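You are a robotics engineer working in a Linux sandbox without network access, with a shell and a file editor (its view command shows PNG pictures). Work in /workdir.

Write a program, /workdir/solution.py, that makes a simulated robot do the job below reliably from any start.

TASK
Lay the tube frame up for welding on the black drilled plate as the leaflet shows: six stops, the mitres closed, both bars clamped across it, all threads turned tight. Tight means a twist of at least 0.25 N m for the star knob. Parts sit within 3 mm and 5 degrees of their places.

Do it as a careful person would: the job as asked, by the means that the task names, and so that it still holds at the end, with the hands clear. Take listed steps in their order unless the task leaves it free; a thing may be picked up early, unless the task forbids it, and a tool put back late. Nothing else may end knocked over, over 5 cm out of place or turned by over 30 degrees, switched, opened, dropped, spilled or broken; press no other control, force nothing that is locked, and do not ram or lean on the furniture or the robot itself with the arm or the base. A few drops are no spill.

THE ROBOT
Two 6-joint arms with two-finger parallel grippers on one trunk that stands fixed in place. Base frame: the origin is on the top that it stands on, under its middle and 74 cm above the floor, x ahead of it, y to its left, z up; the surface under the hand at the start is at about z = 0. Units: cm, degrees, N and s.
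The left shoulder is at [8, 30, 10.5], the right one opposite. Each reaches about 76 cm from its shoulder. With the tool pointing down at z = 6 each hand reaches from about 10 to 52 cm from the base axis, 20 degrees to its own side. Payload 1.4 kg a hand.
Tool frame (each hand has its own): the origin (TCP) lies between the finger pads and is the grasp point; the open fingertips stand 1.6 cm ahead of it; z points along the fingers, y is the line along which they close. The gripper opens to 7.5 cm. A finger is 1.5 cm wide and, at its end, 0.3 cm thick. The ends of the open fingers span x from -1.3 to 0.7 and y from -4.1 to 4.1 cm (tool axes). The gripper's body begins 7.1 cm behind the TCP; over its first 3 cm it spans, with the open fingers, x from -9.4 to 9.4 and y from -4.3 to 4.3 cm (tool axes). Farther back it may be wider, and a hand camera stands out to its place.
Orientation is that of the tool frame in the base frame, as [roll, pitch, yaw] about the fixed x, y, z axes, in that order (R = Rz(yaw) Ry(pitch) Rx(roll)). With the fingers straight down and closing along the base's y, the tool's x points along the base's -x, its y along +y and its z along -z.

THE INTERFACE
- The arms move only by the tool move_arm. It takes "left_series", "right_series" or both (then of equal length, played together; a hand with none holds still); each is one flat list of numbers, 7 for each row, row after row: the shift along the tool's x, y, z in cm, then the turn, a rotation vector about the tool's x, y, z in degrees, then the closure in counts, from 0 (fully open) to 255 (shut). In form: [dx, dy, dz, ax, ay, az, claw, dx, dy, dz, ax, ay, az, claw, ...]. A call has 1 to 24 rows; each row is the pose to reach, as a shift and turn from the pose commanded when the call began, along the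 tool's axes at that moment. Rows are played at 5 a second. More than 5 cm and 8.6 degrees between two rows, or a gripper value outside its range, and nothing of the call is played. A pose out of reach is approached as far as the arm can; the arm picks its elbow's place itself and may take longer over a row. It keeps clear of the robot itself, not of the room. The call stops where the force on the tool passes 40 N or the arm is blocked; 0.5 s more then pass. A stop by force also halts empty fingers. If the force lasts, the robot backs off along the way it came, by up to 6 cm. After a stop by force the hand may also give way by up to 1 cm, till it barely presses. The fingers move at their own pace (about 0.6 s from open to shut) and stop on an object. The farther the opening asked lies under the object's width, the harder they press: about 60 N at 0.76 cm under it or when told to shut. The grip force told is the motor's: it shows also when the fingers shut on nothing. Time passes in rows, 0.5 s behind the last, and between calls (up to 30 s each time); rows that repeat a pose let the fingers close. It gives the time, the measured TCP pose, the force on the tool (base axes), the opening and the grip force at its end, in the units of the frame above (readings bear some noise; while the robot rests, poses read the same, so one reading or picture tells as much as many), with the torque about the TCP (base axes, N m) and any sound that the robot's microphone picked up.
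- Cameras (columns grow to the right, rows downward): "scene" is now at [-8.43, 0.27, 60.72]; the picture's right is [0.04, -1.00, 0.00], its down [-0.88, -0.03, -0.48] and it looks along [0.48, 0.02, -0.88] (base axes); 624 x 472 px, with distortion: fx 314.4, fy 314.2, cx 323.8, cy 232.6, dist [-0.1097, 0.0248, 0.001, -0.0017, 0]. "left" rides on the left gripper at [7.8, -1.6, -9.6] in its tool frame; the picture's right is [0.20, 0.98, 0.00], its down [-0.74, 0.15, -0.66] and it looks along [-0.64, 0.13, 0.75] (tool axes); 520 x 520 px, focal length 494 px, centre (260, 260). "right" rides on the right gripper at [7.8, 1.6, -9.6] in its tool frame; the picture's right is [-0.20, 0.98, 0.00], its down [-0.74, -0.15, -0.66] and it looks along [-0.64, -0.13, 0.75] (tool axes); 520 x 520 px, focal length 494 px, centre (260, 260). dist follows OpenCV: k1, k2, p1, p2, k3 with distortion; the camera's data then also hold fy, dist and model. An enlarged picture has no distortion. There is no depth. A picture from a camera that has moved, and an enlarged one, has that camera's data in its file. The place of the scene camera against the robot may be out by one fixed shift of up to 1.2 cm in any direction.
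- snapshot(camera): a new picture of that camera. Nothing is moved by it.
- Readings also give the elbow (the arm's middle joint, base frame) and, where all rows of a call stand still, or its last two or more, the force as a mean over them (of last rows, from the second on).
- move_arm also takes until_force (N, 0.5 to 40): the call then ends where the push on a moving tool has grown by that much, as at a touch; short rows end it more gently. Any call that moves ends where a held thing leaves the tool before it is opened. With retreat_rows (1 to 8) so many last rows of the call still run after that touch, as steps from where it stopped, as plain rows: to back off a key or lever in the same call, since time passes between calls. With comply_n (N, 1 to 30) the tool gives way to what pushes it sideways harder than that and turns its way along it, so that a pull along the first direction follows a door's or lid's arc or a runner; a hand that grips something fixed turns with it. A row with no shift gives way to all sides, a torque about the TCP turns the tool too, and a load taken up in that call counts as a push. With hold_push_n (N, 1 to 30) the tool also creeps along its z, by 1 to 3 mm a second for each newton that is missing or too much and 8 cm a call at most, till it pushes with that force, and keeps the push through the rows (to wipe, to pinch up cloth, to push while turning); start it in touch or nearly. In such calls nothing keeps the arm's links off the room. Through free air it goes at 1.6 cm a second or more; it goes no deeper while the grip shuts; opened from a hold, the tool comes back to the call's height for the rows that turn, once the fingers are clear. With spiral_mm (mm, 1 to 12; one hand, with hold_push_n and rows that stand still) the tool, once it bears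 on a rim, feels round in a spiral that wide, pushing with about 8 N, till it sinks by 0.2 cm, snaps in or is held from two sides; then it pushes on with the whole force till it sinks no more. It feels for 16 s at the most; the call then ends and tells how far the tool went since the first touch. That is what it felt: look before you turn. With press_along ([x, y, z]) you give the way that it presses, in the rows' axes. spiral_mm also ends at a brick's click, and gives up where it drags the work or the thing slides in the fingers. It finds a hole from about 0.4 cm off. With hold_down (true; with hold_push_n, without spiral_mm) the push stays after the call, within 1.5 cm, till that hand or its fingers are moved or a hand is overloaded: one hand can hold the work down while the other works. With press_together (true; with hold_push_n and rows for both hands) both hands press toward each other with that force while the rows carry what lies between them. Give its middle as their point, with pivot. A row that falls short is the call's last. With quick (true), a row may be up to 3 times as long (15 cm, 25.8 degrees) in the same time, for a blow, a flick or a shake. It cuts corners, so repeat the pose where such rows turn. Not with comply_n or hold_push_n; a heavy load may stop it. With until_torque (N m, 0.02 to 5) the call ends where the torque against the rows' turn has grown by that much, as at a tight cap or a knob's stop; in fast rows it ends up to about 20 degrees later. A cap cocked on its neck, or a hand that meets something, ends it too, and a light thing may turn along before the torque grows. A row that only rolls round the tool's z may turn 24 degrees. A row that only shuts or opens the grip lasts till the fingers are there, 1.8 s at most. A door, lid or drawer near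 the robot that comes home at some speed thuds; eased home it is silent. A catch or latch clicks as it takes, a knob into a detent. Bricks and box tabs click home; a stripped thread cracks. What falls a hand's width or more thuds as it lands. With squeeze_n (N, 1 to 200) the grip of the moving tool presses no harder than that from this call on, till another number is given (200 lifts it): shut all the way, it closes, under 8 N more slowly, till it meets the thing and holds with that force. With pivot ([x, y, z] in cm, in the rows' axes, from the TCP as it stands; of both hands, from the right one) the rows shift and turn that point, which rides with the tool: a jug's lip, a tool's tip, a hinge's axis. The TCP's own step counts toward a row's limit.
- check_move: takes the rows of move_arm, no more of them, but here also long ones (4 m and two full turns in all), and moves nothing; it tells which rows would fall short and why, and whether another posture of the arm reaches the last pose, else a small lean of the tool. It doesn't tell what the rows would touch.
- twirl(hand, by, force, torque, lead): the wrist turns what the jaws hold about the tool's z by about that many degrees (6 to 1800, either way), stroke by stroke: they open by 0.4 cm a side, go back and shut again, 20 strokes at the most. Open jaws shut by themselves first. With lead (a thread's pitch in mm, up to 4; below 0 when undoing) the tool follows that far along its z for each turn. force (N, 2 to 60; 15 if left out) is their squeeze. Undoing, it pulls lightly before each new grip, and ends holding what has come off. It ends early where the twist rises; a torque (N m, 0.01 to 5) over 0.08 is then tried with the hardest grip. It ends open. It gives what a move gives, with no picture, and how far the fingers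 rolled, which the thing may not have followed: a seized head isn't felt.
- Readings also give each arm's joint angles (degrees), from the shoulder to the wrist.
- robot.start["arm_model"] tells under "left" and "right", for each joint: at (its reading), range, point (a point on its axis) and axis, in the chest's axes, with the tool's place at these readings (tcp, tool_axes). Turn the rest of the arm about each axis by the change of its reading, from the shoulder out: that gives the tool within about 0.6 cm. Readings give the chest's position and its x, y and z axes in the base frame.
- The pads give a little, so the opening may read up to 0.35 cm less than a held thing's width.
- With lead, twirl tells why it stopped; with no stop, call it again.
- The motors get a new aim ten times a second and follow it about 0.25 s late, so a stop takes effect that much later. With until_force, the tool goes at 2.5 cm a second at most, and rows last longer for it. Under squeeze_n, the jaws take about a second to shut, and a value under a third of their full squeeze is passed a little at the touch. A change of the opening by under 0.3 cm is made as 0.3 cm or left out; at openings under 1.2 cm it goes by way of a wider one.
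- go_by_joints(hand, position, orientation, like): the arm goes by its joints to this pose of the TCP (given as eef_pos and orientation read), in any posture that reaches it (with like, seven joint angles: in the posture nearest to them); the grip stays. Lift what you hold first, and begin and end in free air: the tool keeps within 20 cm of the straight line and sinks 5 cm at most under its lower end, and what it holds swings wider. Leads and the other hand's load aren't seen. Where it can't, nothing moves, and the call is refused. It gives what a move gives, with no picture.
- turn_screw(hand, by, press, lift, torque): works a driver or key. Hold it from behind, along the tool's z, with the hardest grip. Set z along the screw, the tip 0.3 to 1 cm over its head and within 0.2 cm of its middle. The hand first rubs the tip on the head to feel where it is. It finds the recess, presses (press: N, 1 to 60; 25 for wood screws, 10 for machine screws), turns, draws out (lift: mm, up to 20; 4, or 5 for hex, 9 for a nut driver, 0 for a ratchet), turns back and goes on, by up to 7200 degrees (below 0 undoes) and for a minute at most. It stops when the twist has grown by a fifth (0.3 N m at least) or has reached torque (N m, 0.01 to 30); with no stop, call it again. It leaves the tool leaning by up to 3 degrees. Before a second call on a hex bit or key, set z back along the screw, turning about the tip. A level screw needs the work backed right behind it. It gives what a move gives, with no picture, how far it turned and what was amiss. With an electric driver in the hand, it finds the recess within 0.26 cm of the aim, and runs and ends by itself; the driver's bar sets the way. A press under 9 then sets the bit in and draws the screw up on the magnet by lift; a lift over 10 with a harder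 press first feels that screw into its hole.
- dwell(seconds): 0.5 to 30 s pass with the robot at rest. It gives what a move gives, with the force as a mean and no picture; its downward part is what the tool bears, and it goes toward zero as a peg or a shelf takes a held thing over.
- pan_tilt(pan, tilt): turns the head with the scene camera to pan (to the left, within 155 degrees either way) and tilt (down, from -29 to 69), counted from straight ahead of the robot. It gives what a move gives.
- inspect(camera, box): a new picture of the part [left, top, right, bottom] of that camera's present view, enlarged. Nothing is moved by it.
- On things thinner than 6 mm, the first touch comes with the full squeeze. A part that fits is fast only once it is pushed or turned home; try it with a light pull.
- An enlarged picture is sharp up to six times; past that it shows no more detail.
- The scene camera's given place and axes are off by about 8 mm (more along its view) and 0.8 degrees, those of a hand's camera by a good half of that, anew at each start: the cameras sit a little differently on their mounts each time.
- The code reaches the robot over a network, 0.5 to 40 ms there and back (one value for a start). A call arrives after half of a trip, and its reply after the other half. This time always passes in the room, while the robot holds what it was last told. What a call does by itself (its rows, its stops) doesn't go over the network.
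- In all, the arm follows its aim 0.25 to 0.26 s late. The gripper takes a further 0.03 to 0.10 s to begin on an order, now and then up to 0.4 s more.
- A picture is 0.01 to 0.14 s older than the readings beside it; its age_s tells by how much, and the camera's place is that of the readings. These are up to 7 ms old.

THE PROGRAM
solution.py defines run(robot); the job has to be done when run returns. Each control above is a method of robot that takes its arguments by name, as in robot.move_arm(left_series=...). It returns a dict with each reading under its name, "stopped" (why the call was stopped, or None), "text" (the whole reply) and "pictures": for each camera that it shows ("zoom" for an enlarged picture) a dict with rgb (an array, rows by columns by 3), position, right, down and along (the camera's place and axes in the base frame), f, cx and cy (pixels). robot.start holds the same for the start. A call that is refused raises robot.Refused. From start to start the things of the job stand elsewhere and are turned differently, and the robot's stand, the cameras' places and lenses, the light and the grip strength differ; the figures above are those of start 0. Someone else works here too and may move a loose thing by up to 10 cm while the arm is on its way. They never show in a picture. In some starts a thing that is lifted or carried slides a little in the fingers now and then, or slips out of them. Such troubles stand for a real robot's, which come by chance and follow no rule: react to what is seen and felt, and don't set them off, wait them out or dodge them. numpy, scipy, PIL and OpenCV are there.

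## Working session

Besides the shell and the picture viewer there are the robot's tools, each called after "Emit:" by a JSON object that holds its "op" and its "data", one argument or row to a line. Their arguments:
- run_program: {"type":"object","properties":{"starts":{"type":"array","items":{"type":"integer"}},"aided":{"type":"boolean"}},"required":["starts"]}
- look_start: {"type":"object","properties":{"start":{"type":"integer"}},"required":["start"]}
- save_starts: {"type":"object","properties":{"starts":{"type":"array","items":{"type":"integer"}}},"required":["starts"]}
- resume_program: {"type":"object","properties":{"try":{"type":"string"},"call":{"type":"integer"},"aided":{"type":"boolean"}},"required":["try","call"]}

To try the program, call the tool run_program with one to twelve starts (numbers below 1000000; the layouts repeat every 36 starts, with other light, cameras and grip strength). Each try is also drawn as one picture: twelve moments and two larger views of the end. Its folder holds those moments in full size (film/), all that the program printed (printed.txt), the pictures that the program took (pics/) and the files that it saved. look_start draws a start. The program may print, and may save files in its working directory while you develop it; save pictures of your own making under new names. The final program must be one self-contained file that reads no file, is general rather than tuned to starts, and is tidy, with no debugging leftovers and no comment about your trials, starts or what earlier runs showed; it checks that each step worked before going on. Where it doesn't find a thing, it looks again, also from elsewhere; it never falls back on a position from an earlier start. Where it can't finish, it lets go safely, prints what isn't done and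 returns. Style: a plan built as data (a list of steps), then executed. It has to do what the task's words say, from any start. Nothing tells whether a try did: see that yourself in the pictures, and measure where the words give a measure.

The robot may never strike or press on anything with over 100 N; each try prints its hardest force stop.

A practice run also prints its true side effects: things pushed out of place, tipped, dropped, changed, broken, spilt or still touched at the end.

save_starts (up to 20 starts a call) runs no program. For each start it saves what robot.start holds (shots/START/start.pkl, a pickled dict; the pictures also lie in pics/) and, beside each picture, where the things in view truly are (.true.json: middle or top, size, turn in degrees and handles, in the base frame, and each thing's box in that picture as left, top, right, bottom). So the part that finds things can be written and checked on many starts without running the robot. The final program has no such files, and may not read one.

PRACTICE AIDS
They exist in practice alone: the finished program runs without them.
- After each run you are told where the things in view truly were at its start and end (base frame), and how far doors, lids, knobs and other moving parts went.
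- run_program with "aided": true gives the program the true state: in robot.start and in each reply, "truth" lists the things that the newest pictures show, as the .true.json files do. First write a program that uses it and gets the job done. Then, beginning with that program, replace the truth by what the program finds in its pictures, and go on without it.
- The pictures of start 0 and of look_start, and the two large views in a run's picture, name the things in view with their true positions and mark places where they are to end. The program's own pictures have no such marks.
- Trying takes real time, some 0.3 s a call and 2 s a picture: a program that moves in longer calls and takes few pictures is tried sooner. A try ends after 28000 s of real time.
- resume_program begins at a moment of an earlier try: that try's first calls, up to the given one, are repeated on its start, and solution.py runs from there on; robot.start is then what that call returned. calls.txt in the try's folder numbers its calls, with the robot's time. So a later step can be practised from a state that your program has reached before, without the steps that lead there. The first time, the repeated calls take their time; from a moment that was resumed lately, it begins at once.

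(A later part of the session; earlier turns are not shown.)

```bash
cd /workdir/dev; cat parts/i_skills.py
```

```text
# ---------------------------------------------------------------- picking up


def motion(kind, old, new):
    """The least motion that takes a part from one frame to another; a round part keeps its spin, a bar either end."""
    if kind is BAR and old[:3, 0] @ new[:3, 0] < 0:
        new = new @ hinge(2, 180)
    if kind.oblong:
        return new @ inverse(old)
    return pose(new[:3, 3], turn_onto(old[:3, 2], new[:3, 2])) @ pose(-old[:3, 3])


def hover(bench, arm, tool, heights, back=0.0):
    """Travels to the first of these heights over a pose where the arm has room; back draws the hand away from it too."""
    aways = [way_out(tool) - share * back * tool[:3, 2] * (1, 1, 0) * (tool[2, 0] < 0) for share in (1, 0)]
    postures = arm.joints_near(np.array([shifted(tool, height * away) for away in aways for height in heights]))
    postures = postures[joint_room(postures) > 0]
    if not len(postures):
        raise Setback(f"the {arm.side} hand cannot get over its aim")
    bench.travel(arm, postures[np.minimum(arm.clearances(postures, bench.tall_solids(arm)).min(1), 1.5).argmax()])


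def rise(arm, height, stride=1.0):
    """Lifts the hand straight off, as far toward that height as the arm reaches."""
    tool = arm.tool
    goals = np.array([shifted(tool, way_out(tool) * height * share) for share in np.linspace(1, 0.1, 10)])
    arm.slide(goals[(joint_room(arm.joints_near(goals)) > 0).argmax()], stride)


def refit(part, views, window=0.0):
    """A resting part fitted anew from near where it is believed to be."""
    trial = slide_part(part, views[0], window) if window else part
    tip = 4.0 if 3 < part.tilt < 85 else 0.2
    spin = 0.1 if part.kind is PIN and part.tilt < 60 else 3 if part.kind.oblong else 10
    return fit_part(trial, views, (0.4, 0.4, 0.08, tip, tip, spin), pose(trial.middle))


def refind(bench, arm, part):
    """Looks at a loose part from the hand and gives the motion by which its place has been put right."""
    view = arm.look(bench.solids([part]))
    trials = [refit(part, [view], window) for window in (0.0, 0.7, 1.5)]
    found = max(trials, key=lambda trial: trial.support + 0.15 * (trial.colour + trial.ends) - 0.05 * norm(trial.middle - part.middle))
    trace("refind", found, view, found.frame[:3, 3] - part.frame[:3, 3])
    if found.seen < 0.15:
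        return np.eye(4)
    if found.support + 0.2 * found.colour < 0.68 or norm(found.middle - part.middle) > 1.5:
        bench.phantoms.append(part)
        raise Setback(f"a {part.kind.name} is not where it was")
    change, part.frame = motion(part.kind, part.frame, found.frame), found.frame
    return change


def centred(part, tool):
    """The part in the tool's frame, once the shut pads have squared it."""
    frame = inverse(tool) @ part.frame
    across = frame[:3, 2] if abs(frame[1, 2]) > 0.7 else frame[:3, 1] if part.kind.oblong else Y - frame[:3, 2] * frame[1, 2]
    frame = pose(rotation=turn_onto(across * np.sign(across[1]), Y)) @ frame
    return Part(part.kind, shifted(frame, -Y * apply(frame, part.kind.middle)[1]))


def width_of(held):
    return float(span(held.kind, inverse(held.frame)))


def holds(arm, held):
    return -0.6 < arm.opening - width_of(held) < 0.35


def check_grip(arm, held):
    if not holds(arm, held):
        raise Setback(f"the {arm.side} hand does not hold the {held.kind.name}")


def grip(bench, carry):
    """Takes hold of a part where it lies."""
    arm, part, grasp = carry.arm, carry.part, carry.grasp
    bench.use(arm)
    arm.set_fingers(carry.opening)
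    bench.failures.append(grasp)
    hover(bench, arm, grasp, (7, 6, HOVER), back=1.0)
    grasp = refind(bench, arm, part) @ grasp
    bench.failures[-1] = grasp
    if not arm.allows(arm.joints_near(np.array([raised(grasp, height) for height in (HOVER - 0.7, 2, 0)]))):
        raise Barred(f"the {arm.side} hand would meet the robot at the {part.kind.name}")
    hover(bench, arm, grasp, (HOVER, HOVER - 0.7))
    up = way_out(grasp)
    top = apply(part.frame, part.kind.skin)
    top = top[np.linalg.norm((top - grasp[:3, 3])[:, :2], axis=1) < 4]
    entry = min(((top - grasp[:3, 3]) @ up).max() + FINGER_TIP + 0.3, HOVER - RUN_UP)
    for _ in range(3):
        arm.stroke(shifted(grasp, entry * up), up, [grasp])
        grasp = refind(bench, arm, part) @ grasp
        across = grasp[:3, 1]
        miss = (arm.tool - grasp)[:3, 3] @ np.column_stack([np.cross(across, up), across, up])
        trace("miss", miss)
        if (np.abs(miss) < (0.6 if part.kind.oblong else 0.3, 0.25, 0.35)).all():
            break
        if miss[2] < 0.5:
            arm.take_up(grasp)
        rise(arm, entry)
    else:
        raise Setback(f"the fingers do not get round the {part.kind.name}")
    held = centred(part, arm.tool)
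    arm.set_fingers(0.0, 5)
    trace("grip", arm.opening, arm.reply[arm.side + "_grasp_force"])
    check_grip(arm, held)
    arm.held, carry.grasp, bench.carry = held, grasp, carry
    bench.loose = [other for other in bench.loose if other is not part]
    bench.placed = {key: other for key, other in bench.placed.items() if other is not part}
    bench.failures.pop()


def head_views(bench, part):
    """Enlarged scene pictures of a part: one, or one of either end of a long tube."""
    length = part.kind.size[0]
    spans = [(sign * (length / 2 - 3), 7) for sign in (-1, 1)] if length > 20 else [(0, max(5, length / 2 + 1.5))]
    views = [bench.head.zoom(apply(part.frame, part.kind.middle + offset * X), reach) for offset, reach in spans]
    for view in views:
        view.screens = bench.solids([part]) + bench.arm_solids()
    return views


def between_ends(part, views):
    """A beam shifted along itself to where the head sees its ends, if it does."""
    trials = [Part(part.kind, part.frame @ pose(X * shift)) for shift in (0, -0.9, 0.9)]
    found = max((fit_part(trial, views, (0.4, 0.05, 0.05, 0.1, 0.2, 0.2), trial.frame, (0.45, 0.3, 0.15, 0.08)) for trial in trials),
                key=lambda trial: trial.support + trial.ends)
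    shift = (inverse(part.frame) @ found.frame)[0, 3] if found.ends > 0.6 else 0.0
    return Part(part.kind, part.frame @ pose(X * shift), found.support, ends=found.ends)


def beam_in_hand(part, tool, view, others):
    """A held beam as the hand's view and the head's show it; it may have slid or swung between the pads."""
    pivot = pose(tool[:3, 3], part.frame[:3, :3])

    def fitted(trial, reaches):
        trial = fit_part(trial, [view], (0.12, 0.06, 0.25, 0.6, 4, 0.6), pivot, reaches)
        return trial, between_ends(trial, others)

    part = between_ends(part, others)
    near, far = fitted(part, (0.15, 0.08))
    if near.support < 0.8:
        swung = [Part(part.kind, nudge_about(pivot, np.array([0, 0, drop, 0, swing, 0])) @ part.frame)
                 for drop in (0.5, 0, -0.5, -1) for swing in range(-40, 41, 5)]
        swung = sorted((fit_part(trial, [view], (0.3, 0.06, 0.25, 0.6, 4, 0.6), pivot) for trial in swung), key=lambda trial: -trial.support)
        best = max((fitted(trial, (0.15, 0.08)) for trial in swung[:6]), key=lambda pair: pair[0].support + pair[1].support)
        if best[0].support + best[1].support > near.support + far.support + 0.12:
            near, far = best
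    trace("ends", far, *others, far.ends)
    return Part(part.kind, far.frame, near.support)


def round_in_hand(part, tool, view):
    """A held pin or knob as the hand's view shows it."""
    spins = (0, 17, 34) if part.kind is KNOB else (0,)
    spread = (0.25, 0.06, 0.25, 0.6, 4, 8 if part.kind is KNOB else 0.6)
    found = max((fit_part(Part(part.kind, part.frame @ hinge(2, spin)), [view], spread, tool) for spin in spins),
                key=lambda trial: trial.merit)
    if found.support < 0.8:
        swung = [Part(part.kind, nudge_about(tool, np.array([0, 0, drop, 0, swing, 0])) @ found.frame)
                 for drop in (-0.5, 0, 0.5, 1) for swing in range(-30, 31, 10)]
        found = max([found] + [fit_part(trial, [view], spread, tool) for trial in swung],
                    key=lambda trial: trial.merit + 0.08 * (trial is found))
    return found


def inspect_load(bench, arm, view):
    """Finds anew how the part sits in the fingers; gives it as it hangs in the room."""
    check_grip(arm, arm.held)
    tool = view.frame @ inverse(arm.camera) @ arm.tool
    part = Part(arm.held.kind, tool @ arm.held.frame)
    found = beam_in_hand(part, tool, view, head_views(bench, part)) if part.kind.oblong else round_in_hand(part, tool, view)
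    trace("load", found, view, step_of(inverse(tool) @ found.frame @ inverse(arm.held.frame)))
    if found.support > 0.45:
        arm.held = Part(part.kind, inverse(tool) @ found.frame)
    return Part(part.kind, tool @ arm.held.frame)


# ---------------------------------------------------------------- putting down


def aim_at(bench, arm, slot):
    """Looks at the plate and the held part, and gives the tool pose that has the part in the slot."""
    view = bench.sight_plate(arm)
    trace("holes", view.holes, step_of(inverse(arm.camera) @ view.frame))
    part = inspect_load(bench, arm, view)
    return motion(part.kind, part.frame, slot) @ arm.tool


def height_over(arm, goal):
    return arm.tool[2, 3] - goal[2, 3]


def off(slot, along=0.0, inward=0.0, height=0.0, dip=0.0):
    """The motion that takes a part out of its slot by so much, its +x end dipped by so many degrees."""
    return nudge_about(slot, np.array([along, inward, height, 0, dip, 0]))


def approach(bench, arm, slot, route):
    """Takes the held part along a route of offsets from its slot, once its aim holds at the first of them."""
    goal = aim_at(bench, arm, slot)
    up = (route[0] - route[1]) @ slot[:, 3]
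    up = up[:3] / up[2]
    for _ in range(3):
        arm.stroke(route[0] @ goal, up)
        arm.take_up(route[0] @ goal)
        goal = aim_at(bench, arm, slot)
        miss = (arm.tool - route[0] @ goal)[:3, 3]
        trace("aim", miss, arm.trim)
        if norm(miss * (1, 1, 0.6)) < 0.2:
            break
    arm.stroke(route[0] @ goal, up, [offset @ goal for offset in route[1:]], 0.25)
    trace("enter", (arm.tool - route[-1] @ goal)[:3, 3], arm.reply[arm.side + "_force"])
    return goal


def circle(arm, middle, radii):
    """Goes once round a pose, level, at radii that grow from the first to the second."""
    steps = ring(1, 0, 12) * np.linspace(*radii, 12)[:, None]
    arm.follow(arm.joints_at(np.array([shifted(middle, step) for step in steps])))


def press(arm, goal, way, most):
    """Pushes ever harder toward a pose, till the tool is there or the push has grown to most."""
    for force in np.arange(0, most + 0.1, 0.3):
        arm.push = force * way
        arm.follow(arm.joints_at(goal[None]))
        trace("push", force, (arm.tool - goal)[:3, 3], step_of(inverse(goal) @ arm.tool)[3:])
        if (arm.tool - goal)[:3, 3] @ way > -0.03:
            break


def touch_down(arm, goal):
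    """Lowers the held part till it bears on what is under it, with a wiggle where it binds."""
    for _ in range(3):
        arm.slide(shifted(goal, -0.3 * Z), 0.4)
        trace("down", (arm.tool - goal)[:3, 3], arm.reply[arm.side + "_force"])
        if height_over(arm, goal) < 0.35:
            return
        circle(arm, shifted(goal, -0.7 * Z), (0.3, 0.5))
    raise Setback(f"the {arm.held.kind.name} sticks on its way down")


def feel_in(bench, arm, slot, level):
    """Lowers the held part into or onto a round mate that it meets at that height, spiralling on the rim if need be."""
    for attempt in range(4):
        inside = off(slot, height=level - 1.2)
        goal = approach(bench, arm, slot, [off(slot, height=level + 0.4), inside])
        rim = min(height_over(arm, goal), level + 0.2)
        radii = np.linspace(0.1, 0.7 + 0.1 * attempt, 7)
        for span in zip(radii, radii[1:]):
            if height_over(arm, goal) < level - 0.65 or height_over(arm, goal) < rim - 0.3:
                return touch_down(arm, goal)
            circle(arm, shifted(goal, (rim - 0.55) * Z), span)
            trace("feel", (arm.tool - goal)[:3, 3], arm.reply[arm.side + "_force"])
        rise(arm, 1.5)
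    raise Setback(f"the {arm.held.kind.name} does not go into its place")


def settle(bench, arm, slot, goal, within):
    """Sets the held beam down over again till its miss along, across and in heading is within these."""
    bias, level = np.zeros(6), np.array([1, 1, 0, 0, 0, 1])
    for _ in range(4):
        aim = nudge_about(slot, bias) @ goal
        arm.stroke(off(slot, height=0.1) @ aim, Z, [off(slot, height=-0.25) @ aim], 0.3)
        goal = aim_at(bench, arm, slot)
        miss = step_of(inverse(slot) @ arm.tool @ inverse(goal) @ slot)
        trace("settle", miss)
        if (np.abs(miss[level > 0]) < within).all():
            break
        bias -= 0.6 * miss * level
    if height_over(arm, goal) > 0.5:
        raise Setback(f"something lies under the {arm.held.kind.name}")
    return goal


def work_in(arm, slot, goal):
    """Slides the held short tube to a pose with a dying sway, by which it finds the middle between two mitres."""
    bias = np.zeros(2)
    for sway in np.linspace(0.25, 0.0, 7):
        arm.follow(arm.joints_near(np.array([off(slot, bias[0] + sway * way, bias[1], -0.1) @ goal for way in (1, 1, -1, -1, 0)])))
        miss = ((goal - arm.tool)[:3, 3] @ slot[:3, :3])[:2]
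        trace("work", miss, bias)
        if norm(miss) < 0.05:
            break
        bias += np.clip(miss * (0.4, 0.9), -0.15, 0.15)


def put_by(bench, carry):
    """Sets a part down on the table, where it rights itself if it hangs askew."""
    arm = carry.arm
    goal = aim_at(bench, arm, carry.slot)
    if gap(goal, carry.release)[1] > 12:
        goal = carry.release
    arm.stroke(shifted(goal, 2.5 * Z), Z, [shifted(goal, -0.3 * Z)])
    if height_over(arm, goal) > 0.6:
        arm.slide(shifted(goal, -1.2 * Z), 0.3)


def seat_stop(bench, carry):
    feel_in(bench, carry.arm, carry.slot, PIN_SHANK)


def lay_long_tube(bench, carry):
    arm, slot = carry.arm, carry.slot
    inside = off(slot, inward=0.2, height=STOP_HEIGHT - 1.2)
    goal = approach(bench, arm, slot, [off(slot, inward=0.35, height=STOP_HEIGHT + 0.4), inside])
    if height_over(arm, inside @ goal) > 0.7:
        raise Setback("the long tube does not go down between the stops")
    true_long_tube(bench, arm, slot, goal)


def true_long_tube(bench, arm, slot, goal):
    """Midway between the plate's ends, and out against the stops."""
    goal = settle(bench, arm, slot, goal, (0.08, 0.3, 1.5))
    press(arm, off(slot, inward=-0.2, height=-0.15) @ goal, -slot[:3, 1], 1.5)


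def lay_short_tube(bench, carry):
    """Against its stop with one end dipped, along to that mitre, the other end down, and in till the mitres close."""
    arm, slot = carry.arm, carry.slot
    rooms = {end: joint_room(arm.joints_at(off(slot, height=3.5, dip=DIP * end) @ carry.release)) for end in (-1, 1)}
    end = max(rooms, key=rooms.get)
    route = [off(slot, along * end, inward, height, DIP * end)
             for along, inward, height in ((-0.5, 0.3, 3.7), (-0.5, 0.15, 2.85), (-0.4, -0.35, 2.55), (0.35, -0.35, 2.5))]
    for force in (0.6, 2.4, 4.2):
        goal = approach(bench, arm, slot, route)
        press(arm, off(slot, 0.45 * end, -0.35, 2.5, DIP * end) @ goal, end * slot[:3, 0], force)
        arm.push = np.minimum(1, 0.6 / (norm(arm.push) + 1e-6)) * arm.push
        arm.follow(arm.line([route[-1] @ goal, *(off(slot, 0.45 * end, -0.35, height) @ goal for height in (1.4, 0.5))], 0.3))
        arm.push = np.zeros(3)
        trace("level", (arm.tool - goal)[:3, 3], step_of(inverse(goal) @ arm.tool)[3:], arm.reply[arm.side + "_force"])
        if height_over(arm, goal) < 1.25:
            break
        rise(arm, 2.5)
    else:
        raise Setback("the short tube does not go down between its stop and the mitres")
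    touch_down(arm, off(slot, inward=-0.1) @ goal)
    work_in(arm, slot, off(slot, inward=0.16) @ aim_at(bench, arm, slot))


def lay_bar(bench, carry):
    feel_in(bench, carry.arm, carry.slot, STUD_TOP - TUBE_TOP)


def true_bar(bench, arm, slot, goal):
    settle(bench, arm, slot, goal, (0.2, 0.2, 1.5))


def start_knob(bench, carry):
    """Sets the knob on its stud and turns it on, till it stays there against a light pull."""
    arm, slot = carry.arm, carry.slot
    for _ in range(3):
        goal = approach(bench, arm, slot, [off(slot, height=1.5), off(slot, height=0.5)])
        path = winding_path(arm, shifted(goal, 0.6 * Z), slot[:3, 3])
        if len(path) < 7:
            raise Setback(f"the {arm.side} hand has no room to turn the star knob")
        arm.follow(path[1:], until_torque=WINDING_TORQUE)
        before = arm.tool
        arm.slide(shifted(before, 0.9 * Z), 0.3)
        trace("pull", len(path), height_over(arm, before), (before - goal)[:3, 3], arm.reply[arm.side + "_force"])
        if height_over(arm, before) < 0.5:
            arm.slide(before, 0.3)
            return
        rise(arm, 1.5)
        hover(bench, arm, carry.release, (HOVER,))
    raise Setback("the star knob does not take the thread")


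SETTERS = {PIN: seat_stop, LONG_TUBE: lay_long_tube, SHORT_TUBE: lay_short_tube, BAR: lay_bar, KNOB: start_knob}


def let_go(bench, arm):
    """Opens the fingers and draws them off; gives the part as it is believed to lie."""
    part, width = Part(arm.held.kind, arm.tool @ arm.held.frame), width_of(arm.held)
    arm.held = bench.carry = None
    bench.loose.append(part)
    arm.relax()
    arm.set_fingers(width + 2 * RELEASE_GAP)
    rise(arm, 6.0, 0.7)
    return part


def set_down(bench, arm):
    """Lowers the held part where it is, till it bears on something, and lets go."""
    for _ in range(40):
        goal = shifted(arm.tool, -Z)
        arm.slide(goal, 0.5)
        if height_over(arm, goal) > 0.6:
            break
    let_go(bench, arm)


def offset_from(part, slot):
    """Shifts and turns of a part from its slot, in the slot's axes."""
    return step_of(inverse(slot) @ motion(part.kind, slot, part.frame) @ slot)


def measure(part, slot, views):
    """The part fitted as one that has gone into its slot: a beam lies level there, a round part stands on its axis."""
    along, across, height, _, _, yaw = offset_from(part, slot)
    if part.kind.oblong:
        trials, spread = [slot @ flat_pose(along, across, 0, yaw)], (0.3, 0.3, 0.02, 0.1, 0.1, 2)
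    else:
        spins = (0, 17, 34) if part.kind is KNOB else (0,)
        trials = [slot @ flat_pose(0, 0, level, spin) for level in (0, max(height, 0.4)) for spin in spins]
        spread = (0.05, 0.05, 0.4, 0.5, 0.5, 10 if part.kind is KNOB else 0.1)
    return max((fit_part(Part(part.kind, frame), views, spread) for frame in trials), key=lambda found: found.support)


def is_seated(part, slot):
    """Whether a part has gone into its slot, if perhaps askew."""
    offset = np.abs(offset_from(part, slot))
    limits = (0.9, 0.9, 0.3, 4, 4, 12) if part.kind.oblong else (0.3, 0.3, 1.4 if part.kind is KNOB else 0.35, 5, 5, 180)
    return part.support > 0.45 and (offset < limits).all()


def leave_in(bench, arm, number):
    """Lets go of a part in its slot and checks that it lies there; what is in doubt is left for the next survey."""
    part = let_go(bench, arm)
    slot = SLOTS[part.kind][number]
    views = [bench.sight_plate(arm, without=[part])] + (head_views(bench, part) if part.kind.oblong else [])
    found = measure(part, slot, views)
    trace("measure", found, *views, offset_from(found, slot))
    bench.loose.remove(part)
    bench.placed[part.kind, number] = found if is_seated(found, slot) else part
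    if not is_seated(found, slot):
        raise Setback(f"the {part.kind.name} is not seen to lie where it was put")


def deliver(bench, carry):
    """Takes the held part to where a carry ends, and leaves it there."""
    arm = carry.arm
    bench.failures.append(carry.release)
    hover(bench, arm, carry.release, (6, HOVER))
    (SETTERS[carry.part.kind] if on_plate(carry.slot[:3, 3]) else put_by)(bench, carry)
    bench.failures.pop()
    if carry.number is None:
        let_go(bench, arm).frame = carry.slot
    else:
        leave_in(bench, arm, carry.number)


def regrip(bench, kind, number):
    """Takes hold of a part that lies in its slot; gives the arm."""
    part = bench.placed[kind, number]
    reaches = {arm: pick_reach(bench, arm, part) for arm in bench.arms.values()}
    carry = min((carry_of(arm, part, reach, reach) for arm, reach in reaches.items()), key=lambda carry: carry.cost)
    if np.isinf(carry.cost):
        raise Setback(f"the {kind.name} cannot be gripped where it lies")
    grip(bench, carry)
    return carry.arm


# ---------------------------------------------------------------- tightening

WINDING_HEIGHT = BAR_TOP + 3.1
WINDING_OPENING = 6.5
WINDING_TORQUE = 0.3
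TIGHT_TORQUE = 0.55


def winding_stroke(bench, arm, stud):
    """The longest stroke in which the hand can turn a knob on this stud: its first pose and its postures."""
    tools = np.array([tool_pose((*stud, WINDING_HEIGHT), yaw) for yaw in np.arange(0, 360, WINDING_STEP)])
    strokes = [(np.eye(4), np.zeros((0, 6)))]
    for tool in tools[joint_room(arm.joints_near(raised(tools, HOVER))) > 0]:
        path = winding_path(arm, tool, tool[:3, 3])
        if len(path):
            strokes.append((tool, path[np.minimum.accumulate(arm.clearances(path, bench.fixtures[-3:]).min(1)) > 1.0]))
    return max(strokes, key=lambda stroke: len(stroke[1]) - stroke[1][:, 3].max(initial=70) / 10)


def holds_twist(arm, path):
    """Turns on in small steps till the soft wrist trails by as much as the wanted twist bends it."""
    for goal in [posture for pair in zip(path[:6], path[1:]) for posture in np.linspace(*pair, 4)[1:]]:
        arm.follow([goal])
        twist = step_of(inverse(forward(arm.side, arm.posture)) @ forward(arm.side, goal))[5] / SOFTNESS[5]
        trace("twist", twist, arm.reply[arm.side + "_moment"][2])
        if twist > TIGHT_TORQUE and arm.reply[arm.side + "_moment"][2] > TIGHT_TORQUE:
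            return True
    return False


def tighten(bench, number):
    """Winds a started knob down, stroke by stroke, till it is tight."""
    knob = bench.placed[KNOB, number]
    strokes = {arm: winding_stroke(bench, arm, STUDS[number]) for arm in bench.arms.values()}
    arm = max(strokes, key=lambda arm: (len(strokes[arm][1]), -norm(apply(bench.base, arm_foot(arm.side))[:2] - STUDS[number])))
    (tool, path), stiff = strokes[arm], False
    if len(path) < 5:
        raise Setback("no hand has room to turn the star knob")
    bench.use(arm)
    arm.set_fingers(WINDING_OPENING)
    hover(bench, arm, tool, (HOVER,))
    bench.sight_plate(arm)
    arm.stroke(shifted(tool, 2.0 * Z), Z, [tool])
    path = winding_path(arm, tool, tool[:3, 3])[:len(path)]
    for _ in range(math.ceil(10 * 360 / WINDING_STEP / len(path))):
        arm.set_fingers(0.0, 3)
        check_grip(arm, centred(knob, arm.tool))
        if stiff and holds_twist(arm, path):
            bench.tight.add(number)
            break
        stiff = not stiff and not arm.follow(path[1:], until_torque=WINDING_TORQUE)
        trace("wind", len(path), stiff, arm.tool[:3, 3], arm.reply[arm.side + "_moment"][2])
        arm.set_fingers(WINDING_OPENING, 2)
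        arm.follow(path[:np.abs(path - arm.q).sum(1).argmin() + 1:3][::-1], quick=True)
    arm.relax()
    arm.set_fingers(WINDING_OPENING)
    rise(arm, 6.0, 0.7)
    if number not in bench.tight:
        bench.loose.append(bench.placed.pop((KNOB, number)))
        raise Setback("the star knob turns without getting tight")
    knob.frame = SLOTS[KNOB][number]
```

```bash
cd /workdir/dev; cat parts/j_plan.py; cat harness.py; cat plansim.py
```

```text
# ---------------------------------------------------------------- the steps

MOST_SETBACKS = 30
CLOSED_GAP = 0.12


def seen_from_head(bench, key):
    """A placed part as enlarged scene pictures show it now."""
    part = bench.placed[key]
    views = head_views(bench, part)
    found = measure(part, SLOTS[key[0]][key[1]], views)
    trace("head", found, *views, offset_from(found, SLOTS[key[0]][key[1]]))
    return found


def covered(bench, kind):
    """Whether a part lies on top of those of this kind."""
    return kind.oblong and any(other is KNOB or other is BAR and kind is not BAR for other, _ in bench.placed)


def survey(bench):
    """With both arms out of the way, checks what has been placed and finds all that lies loose."""
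    bench.use(None)
    view = bench.head.panorama()
    bench.head.register(view, FINE_DOUBT)
    for key in [key for key in bench.placed if key[0] is not KNOB or key[1] not in bench.tight]:
        found = seen_from_head(bench, key)
        if is_seated(found, SLOTS[key[0]][key[1]]):
            bench.placed[key] = found
        elif found.seen > 0.3 and not covered(bench, key[0]):
            del bench.placed[key]
    bench.take_stock(view)
    for part in [part for part in bench.loose if part.kind in SLOTS]:
        for number, slot in enumerate(SLOTS[part.kind]):
            if is_seated(part, slot):
                bench.loose.remove(part)
                bench.placed[part.kind, number] = part


def calibrate(bench, side):
    bench.calibrate(bench.arms[side])


def find_all(bench):
    if bench.missing():
        bench.search(list(KIT) + [BLOCK])


def lay_all(bench, kind):
    """Brings every part of a kind into a slot, by way of a spot between where one grip cannot do it."""
    for _ in range(4 * KIT[kind] + 20):
        if all((kind, number) in bench.placed for number in range(KIT[kind])):
            return
        if not bench.carry and not any(part.kind is kind for part in bench.loose):
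            bench.search([kind])
        carry = plan_carry(bench, kind)
        trace("carry", kind.name, carry.arm.side, carry.number, carry.cost, carry.part.frame[:3, 3], carry.slot[:3, 3],
              carry.arm.joints_at(carry.grasp).round(), carry.arm.joints_at(carry.release).round(), carry.opening)
        if not bench.carry:
            try:
                grip(bench, carry)
            except Barred:
                continue
            rise(carry.arm, 6.0)
        deliver(bench, carry)
        checkpoint(bench, kind.name)
    raise Setback(f"a {kind.name} does not get to its place")


def true_up(bench, kind, setter, within):
    """Sets right each beam whose miss along, across or in heading is beyond these."""
    for number, slot in 2 * list(enumerate(SLOTS[kind])):
        if not covered(bench, kind) and (np.abs(offset_from(bench.placed[kind, number], slot)[[0, 1, 5]]) > within).any():
            arm = regrip(bench, kind, number)
            setter(bench, arm, slot, aim_at(bench, arm, slot))
            leave_in(bench, arm, number)


def mitre_gap(bench, slot, end):
    """Width of the dark line in the mitre at one end of a short tube's slot."""
    corner = slot @ flat_pose(7.45 * end, 0, 2.5, -45 if end > 0 else 45)
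    view = bench.head.zoom(corner[:3, 3], 4)
    profile = np.median(sample(view.grey, view.project(apply(corner, level_grid((-1, -0.8), (1, 0.8), 0, 50)))), 0)
    steel = min(np.median(profile[:15]), np.median(profile[-15:]))
    return ramp(1 - profile / steel, 0.1, 0.5).sum() / 50


def close_mitres(bench):
    """Slides each short tube toward whichever of its mitres gapes, as far as its place allows."""
    for number, slot in 2 * list(enumerate(SLOTS[SHORT_TUBE])) * (not covered(bench, SHORT_TUBE)):
        bench.use(None)
        behind, ahead = (mitre_gap(bench, slot, end) for end in (-1, 1))
        bench.placed[SHORT_TUBE, number] = seen_from_head(bench, (SHORT_TUBE, number))
        now = offset_from(bench.placed[SHORT_TUBE, number], slot)[:2]
        wanted = now + np.array([ahead - behind, ahead + behind]) / math.sqrt(2) + (0, 0.03)
        wanted *= min(1.0, 0.24 / norm(wanted))
        trace("mitres", number, behind, ahead, now, wanted)
        if max(behind, ahead) > CLOSED_GAP and norm(wanted - now) > 0.07 or norm(now) > 0.29:
            arm = regrip(bench, SHORT_TUBE, number)
            work_in(arm, slot, off(slot, *wanted) @ aim_at(bench, arm, slot))
            leave_in(bench, arm, number)
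    checkpoint(bench, "mitres")


def tighten_all(bench):
    for number in range(KIT[KNOB]):
        if number not in bench.tight:
            tighten(bench, number)


def check_work(bench):
    """With the hands clear, looks at every placed part once more; gives up on one that is off its place and clamped."""
    bench.use(None)
    for kind, number in bench.placed:
        found, slot = seen_from_head(bench, (kind, number)), SLOTS[kind][number]
        offset = offset_from(found, slot)
        if found.seen > 0.3 and not is_seated(found, slot) and not covered(bench, kind) and not bench.tight:
            raise Setback(f"a {kind.name} has left its place")
        if found.seen > 0.3 and (found.support < 0.45 or norm(offset[:3]) > 0.35 or norm(offset[3:]) > 5) and bench.tight:
            print(f"Not done: {kind.name} {number + 1} seems to be off its place.")


# ---------------------------------------------------------------- the plan


@dataclass
class Step:
    aim: str
    action: callable
    arguments: tuple = ()


PLAN = [
    Step("look over the bench", survey),
    Step("learn the left arm's errors", calibrate, ("left",)),
    Step("learn the right arm's errors", calibrate, ("right",)),
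    Step("find what the head does not see", find_all),
    Step("set the six stops", lay_all, (PIN,)),
    Step("lay the long tubes", lay_all, (LONG_TUBE,)),
    Step("true up the long tubes", true_up, (LONG_TUBE, true_long_tube, (0.16, 0.25, 1.2))),
    Step("lay the short tubes", lay_all, (SHORT_TUBE,)),
    Step("close the mitres", close_mitres),
    Step("check the frame", check_work),
    Step("lay the bars across", lay_all, (BAR,)),
    Step("square the bars", true_up, (BAR, true_bar, (0.3, 0.3, 2.5))),
    Step("start the star knobs", lay_all, (KNOB,)),
    Step("tighten the star knobs", tighten_all),
    Step("check the work", check_work),
]


def first_open(bench, reached):
    """The step to go on with: an earlier one, if a part that it placed has left its slot or may have been pushed."""
    for index, step in enumerate(PLAN[:reached + 1]):
        if step.action is lay_all and sum(kind in step.arguments for kind, _ in bench.placed) < KIT[step.arguments[0]]:
            return index - (PLAN[index - 1].action is true_up and not bench.carry)
    return reached


def recover(bench):
    """After a setback: gets the hands free and clear, and looks round anew unless a part is still well held."""
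    for arm in bench.arms.values():
        arm.relax()
        if arm.held and not holds(arm, arm.held):
            arm.held = bench.carry = None
        if not arm.held and arm.claw == 255:
            arm.set_fingers(min(arm.opening + 1.5, FULL_OPENING))
        if arm.tool[2, 3] < 13:
            rise(arm, 5.0)
    if bench.carry:
        bench.carry.setbacks += 1
    else:
        survey(bench)


def stand_down(bench):
    """Puts by whatever is still held, on the spot if nothing else will do, and parks the arms."""
    for _ in range(3):
        try:
            if bench.carry:
                carry = bench.carry
                picks = {carry.arm: pick_reach(bench, carry.arm, carry.part)}
                relay = carry.setbacks < 4 and plan_relay(bench, carry.part, picks, {(carry.arm, 0): picks[carry.arm]})
                carry.setbacks = 4
                deliver(bench, relay) if relay else set_down(bench, carry.arm)
            return bench.use(None)
        except (Setback, bench.robot.Refused) as trouble:
            print(f"While letting go: {trouble}")


def execute(bench, index=0):
    """Works through the plan; gives the steps that are left undone."""
    setbacks, troubled = 0, False
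    while index < len(PLAN) and setbacks < MOST_SETBACKS:
        try:
            if troubled:
                recover(bench)
                index, troubled = first_open(bench, index), False
                checkpoint(bench, f"recovered, step {index}")
            trace("STEP", index, PLAN[index].aim, bench.arms["left"].reply["t"], bench.arms["right"].reply["t"])
            PLAN[index].action(bench, *PLAN[index].arguments)
            index += 1
            checkpoint(bench, f"step {index} next")
        except (Setback, bench.robot.Refused) as trouble:
            print(f"While trying to {PLAN[index].aim}: {trouble}")
            trace("SETBACK", trouble)
            setbacks, troubled = setbacks + 1, True
    return PLAN[index:]


def run(robot):
    try:
        bench = Bench(robot)
    except Setback as trouble:
        print(f"Nothing is done: {trouble}.")
        return
    undone = execute(bench)
    stand_down(bench)
    for step in undone:
        print(f"Not done: {step.aim}.")

import pickle,time,os,io,sys
np.set_printoptions(precision=2,suppress=True,linewidth=170)
CALLS=[0]; T0=time.time(); TIMES={}; LAGS=[]
class Proxy:
    def __init__(s,robot,n=0): s.robot=robot; s.n=n; s.start=robot.start; s.Refused=robot.Refused; s.truth=None
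    def __getattr__(s,name):
        f=getattr(s.robot,name)
        def call(**kw):
            t=time.time(); r=f(**kw); s.n+=1; CALLS[0]=s.n; e=TIMES.setdefault(name,[0,0.,0]); e[0]+=1; e[1]+=time.time()-t; e[2]+=len(kw.get('left_series') or kw.get('right_series') or [])//7
            if name not in ('snapshot','inspect'):
                odd=[l for l in r.get('text','').split('\n') if not l.startswith(('t:','left_','right_','chest','head','left joints','right joints','truth'))]
                if odd: trace('TEXT',name,str(odd)[:400])
            if r.get('truth'): s.truth=r['truth']
            return r
        return call
def _objs(robot):
    d={k:v for k,v in globals().items() if isinstance(v,(Kind,type)) and getattr(v,'__module__',None) in (Kind.__module__,)}; d['robot']=robot; return d
def checkpoint(b,name=''):
    objs={id(v):k for k,v in _objs(b.robot).items()}
    class P(pickle.Pickler):
        def persistent_id(s,o): return objs.get(id(o))
    P(open(f'ck_{b.robot.n}.pkl','wb')).dump(b)
    with open('cks.txt','a') as f: f.write(f'{b.robot.n} {name} {time.time()-T0:.0f}s cpu {time.process_time():.0f} {[(k[:4],v[0],round(v[1]),v[2]) for k,v in TIMES.items()]}\n')
    pickle.dump(LAGS,open('lags.pkl','wb'))
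def restore(robot,path):
    CALLS[0]=int(path.split('_')[-1][:-4])
    robot=Proxy(robot,int(path.split('_')[-1][:-4])); objs=_objs(robot)
    class U(pickle.Unpickler):
        def persistent_load(s,k): return objs[k]
    return U(open(path,'rb')).load()
def _overlay(part,v,size=300):
    s=v.scale_at(part.middle); h=min(max(part.kind.size)*0.62+0.8,v.width/2/s); z=size/(2*h*s); c=v.project(part.middle)
    if 2*h*s>=v.width-1: c=np.array([v.width,v.height])/2
    M=np.array([[z,0,size/2-z*c[0]],[0,z,size/2-z*c[1]]]); im=cv2.warpAffine(v.rgb,M,(size,size),flags=cv2.INTER_CUBIC); im=(255*(im/255)**0.8).astype(np.uint8)
    for p in visible_edges(part,v)[1]*z+M[:,2]: cv2.circle(im,(int(p[0]*16),int(p[1]*16)),10,(0,255,0),-1,cv2.LINE_AA,4)
    return im
_N=[0]
def trace(tag,*a):
    out=[];part=None
    for x in a:
        if isinstance(x,Part): part=x; out.append(f'{x.kind.name[:6]} m{x.merit:.2f} s{x.support:.2f} c{x.colour:.2f} v{x.seen:.2f}')
        elif isinstance(x,View):
            _N[0]+=1; os.makedirs('tr',exist_ok=True); im=_overlay(part,x); cv2.putText(im,f'{_N[0]} {tag}',(3,14),0,0.5,(255,255,0),1); cv2.imwrite(f'tr/{_N[0]:03d}.jpg',im[...,::-1]); out.append(f'#{_N[0]}')
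        elif isinstance(x,(float,np.floating)): out.append(f'{x:.2f}')
        else: out.append(str(x))
    with open('trace.txt','a') as f: f.write(' '.join([f'[{CALLS[0]}]',tag]+out)+'\n')

_play=Arm.play
def _logged(s,orders,**k):
    q0=s.q; r=_play(s,orders,**k); LAGS.append(dict(side=s.side,orders=np.array(orders),q0=q0,q=s.q,way=s.way.copy(),load=s.load,trim=s.trim.copy(),by=[sys._getframe(k).f_code.co_name for k in (2,3)])); return r
Arm.play=_logged

def guarded(f,*a):
    try: return f(*a)
    finally: pickle.dump(LAGS,open('lags.pkl','wb')); print(f'{time.time()-T0:.0f}s cpu {time.process_time():.0f}',[(k[:4],v[0],round(v[1]),v[2]) for k,v in TIMES.items()])
def _vget(s): return {k:v for k,v in s.__dict__.items() if k not in ('colour','grey','shade')}
View.__getstate__=_vget
_stock=Bench.take_stock
def _stock2(s,view):
    _stock(s,view); t=getattr(s.robot,'truth',None); _N[0]+=1; os.makedirs('tr',exist_ok=True); im=view.rgb.copy()
    for p in s.parts():
        for x in visible_edges(p,view)[1]: cv2.circle(im,(int(x[0]),int(x[1])),1,(0,255,0) if p in s.loose else (0,255,255),-1)
    cv2.imwrite(f'tr/pano{_N[0]:03d}.jpg',im[...,::-1]); trace('pano',_N[0])
    if t: trace('truth',[(x['name'][:6],*x['centre'],x['yaw'],x.get('tilt')) for x in t if 'leaf' not in x['name']])
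Bench.take_stock=_stock2
import sys,time,os; sys.path.insert(0,'/workdir/dev')
from fb import *
def prep(s):
    b=bench(s); b.loose=[p for p in b.loose if not (p.kind is KNOB and p.merit<0.6)]
    for t in truth(run_of(s)):
        k=NAME[t[0]]
        if k in b.missing() and all(norm(apply(inverse(b.base),p.middle)-t[1:4])>2.6 for p in b.loose):
            f=b.base@flat_pose(t[1],t[2],0,t[4]+90*(k is BAR))
            if k is KNOB and 12<f[0,3]<14.7 and abs(f[1,3])<17: f[0,3]=14.7
            b.loose.append(Part(k,f))
    return b
def sim(s,kinds=KIT):
    b=prep(s); t0=time.time(); out=f'{s}:'
    for k in KIT:
        if k in kinds: out+=f' | {k.name[:2]}'
        for _ in range(3*KIT[k]*(k in kinds)):
            if not any(p.kind is k for p in b.loose): break
            try: c=plan_carry(b,k)
            except Setback as e:
                out+=f' STUCK{[(*apply(inverse(b.base),p.middle)[:2].round().tolist(),round(p.tilt)) for p in b.loose if p.kind is k]}'; break
            out+=f" {c.arm.side[0]}{'' if c.number is not None else '*'}{c.cost:.0f}"+(f"(s{c.style},y{np.degrees(np.arcsin(c.grasp[2,1])):.0f},t{Part(k,c.slot).tilt:.0f})" if k is PIN and (c.style>29 or abs(c.grasp[2,1])>0.1) else '')
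            c.part.frame=c.slot
            if c.number is not None: b.loose.remove(c.part); b.placed[k,c.number]=c.part
        for n,S in enumerate(SLOTS[k]): b.placed.setdefault((k,n),Part(k,S))
        b.loose=[p for p in b.loose if p.kind is not k]
    print(out,f'{time.time()-t0:.0f}s',flush=True)
if __name__=='__main__':
    for s in map(int,sys.argv[1:]): sim(s,[k for k in KIT if k.name[:4] in os.environ.get('K',k.name)])
```

```bash
cd /workdir/dev; cat parts/a_geom.py
```

```text
import math
from dataclasses import dataclass
from functools import cached_property, lru_cache, partial, reduce

import cv2
import numpy as np
from scipy.optimize import linear_sum_assignment
from scipy.sparse.csgraph import dijkstra
from scipy.spatial import ConvexHull
from scipy.spatial.transform import Rotation

# ---------------------------------------------------------------- geometry

X, Y, Z = np.eye(3)


def norm(vector):
    return float(np.linalg.norm(vector))


def unit(vector):
    return vector / (np.linalg.norm(vector, axis=-1, keepdims=True) + 1e-12)


def wrap(angle, period=360.0):
    return (angle + period / 2) % period - period / 2


def heading(vector):
    return np.degrees(np.arctan2(vector[..., 1], vector[..., 0]))


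def angle_between(first, second):
    return np.degrees(np.arccos(np.clip((unit(first) * unit(second)).sum(-1), -1, 1)))


def turn(vector):
    """Rotation matrix of a rotation vector in degrees."""
    return cv2.Rodrigues(np.radians(np.asarray(vector, float)))[0]


def turn_vector(matrix):
    vectors = Rotation.from_matrix(matrix[..., :3, :3].reshape(-1, 3, 3)).as_rotvec()
    return np.degrees(vectors).reshape(matrix.shape[:-2] + (3,))


def turn_onto(first, second):
    """Shortest rotation that takes one direction onto another."""
    axis = np.cross(first, second)
    return turn(unit(axis if norm(axis) > 1e-9 else np.cross(first, (0.6, 0.8, 0))) * angle_between(first, second))


def pose(position=(0, 0, 0), rotation=None):
    result = np.eye(4)
    result[:3, 3] = position
    if rotation is not None:
        result[:3, :3] = rotation
    return result


def hinge(axis, angles, position=(0, 0, 0)):
    """Poses that are turned about x, y or z (axis 0, 1 or 2) by each of the angles."""
    angles = np.radians(angles)
    result = np.tile(pose(position), angles.shape + (1, 1))
    a, b = (axis + 1) % 3, (axis + 2) % 3
    result[..., a, a] = result[..., b, b] = np.cos(angles)
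    result[..., b, a] = np.sin(angles)
    result[..., a, b] = -np.sin(angles)
    return result


def flat_pose(x, y, z, yaw):
    return hinge(2, yaw, (x, y, z))


def inverse(frame):
    return np.linalg.inv(frame)


def apply(frame, points):
    return np.asarray(points, float) @ frame[:3, :3].T + frame[:3, 3]


def nudge(step):
    """Small motion from three shifts (cm) and three turns (degrees)."""
    return pose(step[:3], turn(step[3:6]))


def nudge_about(pivot, step):
    return pivot @ nudge(step) @ inverse(pivot)


def step_of(motion):
    return np.concatenate([motion[..., :3, 3], turn_vector(motion)], -1)


def shifted(frame, shift):
    return pose(shift) @ frame


def between(first, second, share):
    return first @ nudge(step_of(inverse(first) @ second) * share)


def gap(first, second):
    """Distance (cm) and angle (degrees) between two poses."""
    step = step_of(inverse(first) @ second)
    return norm(step[:3]), norm(step[3:])


def ring(radius, z, count):
    angles = np.arange(count) * 2 * np.pi / count
    return np.stack([radius * np.cos(angles), radius * np.sin(angles), np.full(count, float(z))], 1)


def solve(residual, start, spread, scale, rounds=6):
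    """Robust Gauss-Newton fit of parameters that are believed within spread of zero; also gives their certainty."""
    value, spread = np.array(start, float), np.asarray(spread, float)
    for _ in range(rounds):
        error = residual(value)
        slope = np.stack([(residual(value + 1e-3 * axis) - error) / 1e-3 for axis in np.eye(len(value))], 1)
        weight = 1 / (scale ** 2 + error ** 2) / (1 + (error / (3 * scale)) ** 2)
        certainty = slope.T @ (slope * weight[:, None]) + np.diag(spread ** -2.0)
        step = np.linalg.solve(certainty, slope.T @ (weight * error) + value / spread ** 2)
        value -= step
        if np.abs(step).max() < 1e-3:
            break
    return value, certainty


# ---------------------------------------------------------------- solids
# A solid is convex and is kept as its outward planes; a slab is given by its eight corners.


def slab(xs, ys, zs, top_xs=None, top_ys=None):
    """Corners of a box, whose face at the second z may have other spans."""
    spans = ((xs, ys), (top_xs or xs, top_ys or ys))
    return np.array([[[(x, y, z) for x in span[0]] for y in span[1]] for z, span in zip(zs, spans)], float)


def skin_of(corners, spacing):
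    """Points all over a slab's faces."""
    counts = [math.ceil(np.linalg.norm(np.diff(corners, axis=k), axis=3).max() / spacing) + 1 for k in range(3)]
    shares = [np.stack([1 - share, share], 1) for share in (np.linspace(0, 1, count) for count in counts)]
    outer = np.ones(counts, bool)
    outer[1:-1, 1:-1, 1:-1] = False
    return np.einsum("ia,jb,kc,abcd->ijkd", *shares, corners)[outer]


def solid(corners):
    return np.unique(ConvexHull(np.reshape(corners, (-1, 3))).equations.round(5), axis=0)


def post(radius, low, high):
    return solid([ring(radius * 1.035, z, 12) for z in (low, high)])


def moved(planes, frame):
    return planes @ inverse(frame)


def distance_to(solids, points):
    """Distance of each point from the nearest solid, negative inside; a little short near corners and far off."""
    flat = np.reshape(points, (-1, 3)).T.astype(np.float32)
    nearest = np.full(flat.shape[1], 99.0, np.float32)
    for planes in solids:
        planes = planes.astype(np.float32)
        few = planes if len(planes) < 10 else planes[[*planes[:, :3].argmax(0), *planes[:, :3].argmin(0)]]
        distance = (few[:, :3] @ flat + few[:, 3:]).max(0)
        if few is not planes:
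            close = distance < np.minimum(nearest, 5)
            distance[close] = (planes[:, :3] @ flat[:, close] + planes[:, 3:]).max(0)
        nearest = np.minimum(nearest, distance)
    return nearest.reshape(np.shape(points)[:-1])


def in_batches(function, rows, size):
    """The function's results for all the rows, worked out for so many at a time to spare memory."""
    return np.concatenate([function(rows[first:first + size]) for first in range(0, len(rows), size)])


def screened(solids, points, eye, margin):
    """Which points lie behind a solid, grown by margin, as seen from the eye."""
    hidden, columns = np.zeros(len(points), bool), np.vstack([np.transpose(points), np.ones(len(points))])
    for planes in solids:
        start, end = planes @ columns - margin, planes[:, :3] @ eye + planes[:, 3] - margin
        near = np.flatnonzero((start[end > 0] <= 0).all(0))
        if len(near):
            rate = end[:, None] - start[:, near]
            cross = -start[:, near] / np.where(np.abs(rate) < 1e-9, 1e-9, rate)
            first, last = np.where(rate <= -1e-9, cross, 0).max(0), np.where(rate > -1e-9, cross, 1).min(0)
            hidden[near] |= first.clip(0) < last.clip(None, 1)
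    return hidden


# ---------------------------------------------------------------- kinematics
# Joints: pan, shoulder, elbow, wrist, swing, roll, counted alike on both arms.

SIDES = {"left": 1, "right": -1}
ARM_FOOT = np.array([6.0, 30.0, 0.0])
SHOULDER = np.array([2.0, 0.0, 10.5])
UPPER_ARM = np.array([0.0, 0.0, 26.4])
FOREARM = np.array([24.5, 0.0, 6.0])
WRIST = np.array([0.0, 0.0, -7.4])
HAND = np.array([-4.4, 0.0, -16.63])
FINGERS_DOWN = np.diag([-1.0, 1.0, -1.0])
JOINT_AXES = (2, 1, 1, 1, 0, 2)
JOINT_ZERO = (0, 0, 90, 90, 0, 0)
JOINT_LOW = np.array([-148.0, -88.0, 20.0, -88.0, -88.0, -118.0])
JOINT_HIGH = np.array([148.0, 118.0, 175.0, 88.0, 88.0, 118.0])
LINK_MASSES = [(1, 1.47, (0, 0, 13)), (2, 0.98, (12, 0, 5)), (3, 0.47, (0, 0, -5)), (4, 0.4, (0, 0, 0)),
               (5, 0.8, (0.5, 0, -5))]
LINK_SLABS = [slab((-4, 5), (-4, 4), (0, 13.5)),
              slab((-3.5, 3.5), (-3.5, 3.5), (-3, 29.5), None, (-5, 5)),
              slab((-3.5, 27), (-3.7, 3.7), (2, 9.5)),
              slab((-3.5, 9.5), (-3.5, 3.5), (-11, 3.5), (-3.5, 4))]
GRAVITY = -9.81 * Z
FINGER_TIP = 1.6
FULL_OPENING = 7.5


def arm_foot(side):
    return ARM_FOOT * (1, SIDES[side], 1)


def links(side, q):
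    """Frames of the six joints and of the tool."""
    frames = [np.eye(4)]
    for k, offset in enumerate((arm_foot(side), SHOULDER, UPPER_ARM, FOREARM, WRIST, 0 * Z)):
        frames.append(frames[-1] @ hinge(JOINT_AXES[k], np.asarray(q)[..., k] - JOINT_ZERO[k], offset))
    return frames[1:] + [frames[-1] @ pose(HAND, FINGERS_DOWN)]


def forward(side, q):
    return links(side, q)[-1]


def joints_for(side, tool):
    """Joint angles for tool poses, elbow up; not a number where the arm is too short."""
    hand = tool @ inverse(pose(HAND, FINGERS_DOWN))
    centre = hand[..., :3, 3] - arm_foot(side)
    pan = heading(centre)
    local = hinge(2, -pan) @ hand
    pitch = np.arctan2(local[..., 0, 2], local[..., 2, 2])
    swing = -np.arcsin(np.clip(local[..., 1, 2], -1, 1))
    roll = np.arctan2(local[..., 1, 0], local[..., 1, 1])
    out = np.hypot(centre[..., 0], centre[..., 1]) - WRIST[2] * np.sin(pitch) - SHOULDER[0]
    up = centre[..., 2] - WRIST[2] * np.cos(pitch) - SHOULDER[2]
    upper, fore = norm(UPPER_ARM), norm(FOREARM)
    cosine = (out * out + up * up - upper * upper - fore * fore) / (2 * upper * fore)
    bend = np.arccos(np.where(np.abs(cosine) > 1, np.nan, cosine))
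    shoulder = np.arctan2(out, up) - np.arctan2(fore * np.sin(bend), upper + fore * cosine)
    elbow = bend + math.atan2(FOREARM[2], FOREARM[0])
    return np.degrees(np.stack([np.radians(pan), shoulder, elbow, pitch + np.pi - shoulder - elbow, swing, roll], -1))


def joint_room(q):
    """Degrees left to the nearest joint limit."""
    return np.nan_to_num(np.minimum(q - JOINT_LOW, JOINT_HIGH - q).min(-1), nan=-90.0)


def torques_of(frames, link, centre, force):
    """Torques (N m) that a force on a point of one link puts on the joints."""
    point = (frames[link][..., :3, :3] @ np.asarray(centre, float)[..., None])[..., 0] + frames[link][..., :3, 3]
    return np.stack([(np.cross(point - frame[..., :3, 3], force) * frame[..., :3, axis]).sum(-1) * (k <= link) / 100
                     for k, (frame, axis) in enumerate(zip(frames, JOINT_AXES))], -1)


def joint_loads(side, q, load):
    """Torques from the arm's weight and from a load: a point in the tool frame and the force on it."""
    frames = links(side, q)
    return (sum(torques_of(frames, link, centre, mass * GRAVITY) for link, mass, centre in LINK_MASSES)
            + torques_of(frames, 6, load[..., :3], load[..., 3:]))


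def tool_pose(position, yaw, lean=0.0):
    """Fingers down, the hand camera looking toward yaw, the fingertips leaning that way."""
    return pose(position, turn(Z * yaw) @ turn(Y * -lean) @ FINGERS_DOWN)


def hand_slabs(opening):
    """The two fingers, the rails, the motor and the camera, in the tool frame."""
    inner = opening / 2
    rails = max(4.3, inner + 2.4)
    return [slab((-0.5, 0.7), (s * inner, s * (inner + 0.35)), (FINGER_TIP, -4.3),
                 (-9.4, 0.7), (s * inner, s * (inner + 2.0))) for s in (-1, 1)] + [
        slab((-9.4, 0.7), (-rails, rails), (-8.5, -4.3)),
        slab((-7.4, -1.4), (-3, 3), (-20, -8.5)),
        slab((-1.4, 9.6), (-3, 3), (-12.6, -9.2))]
```

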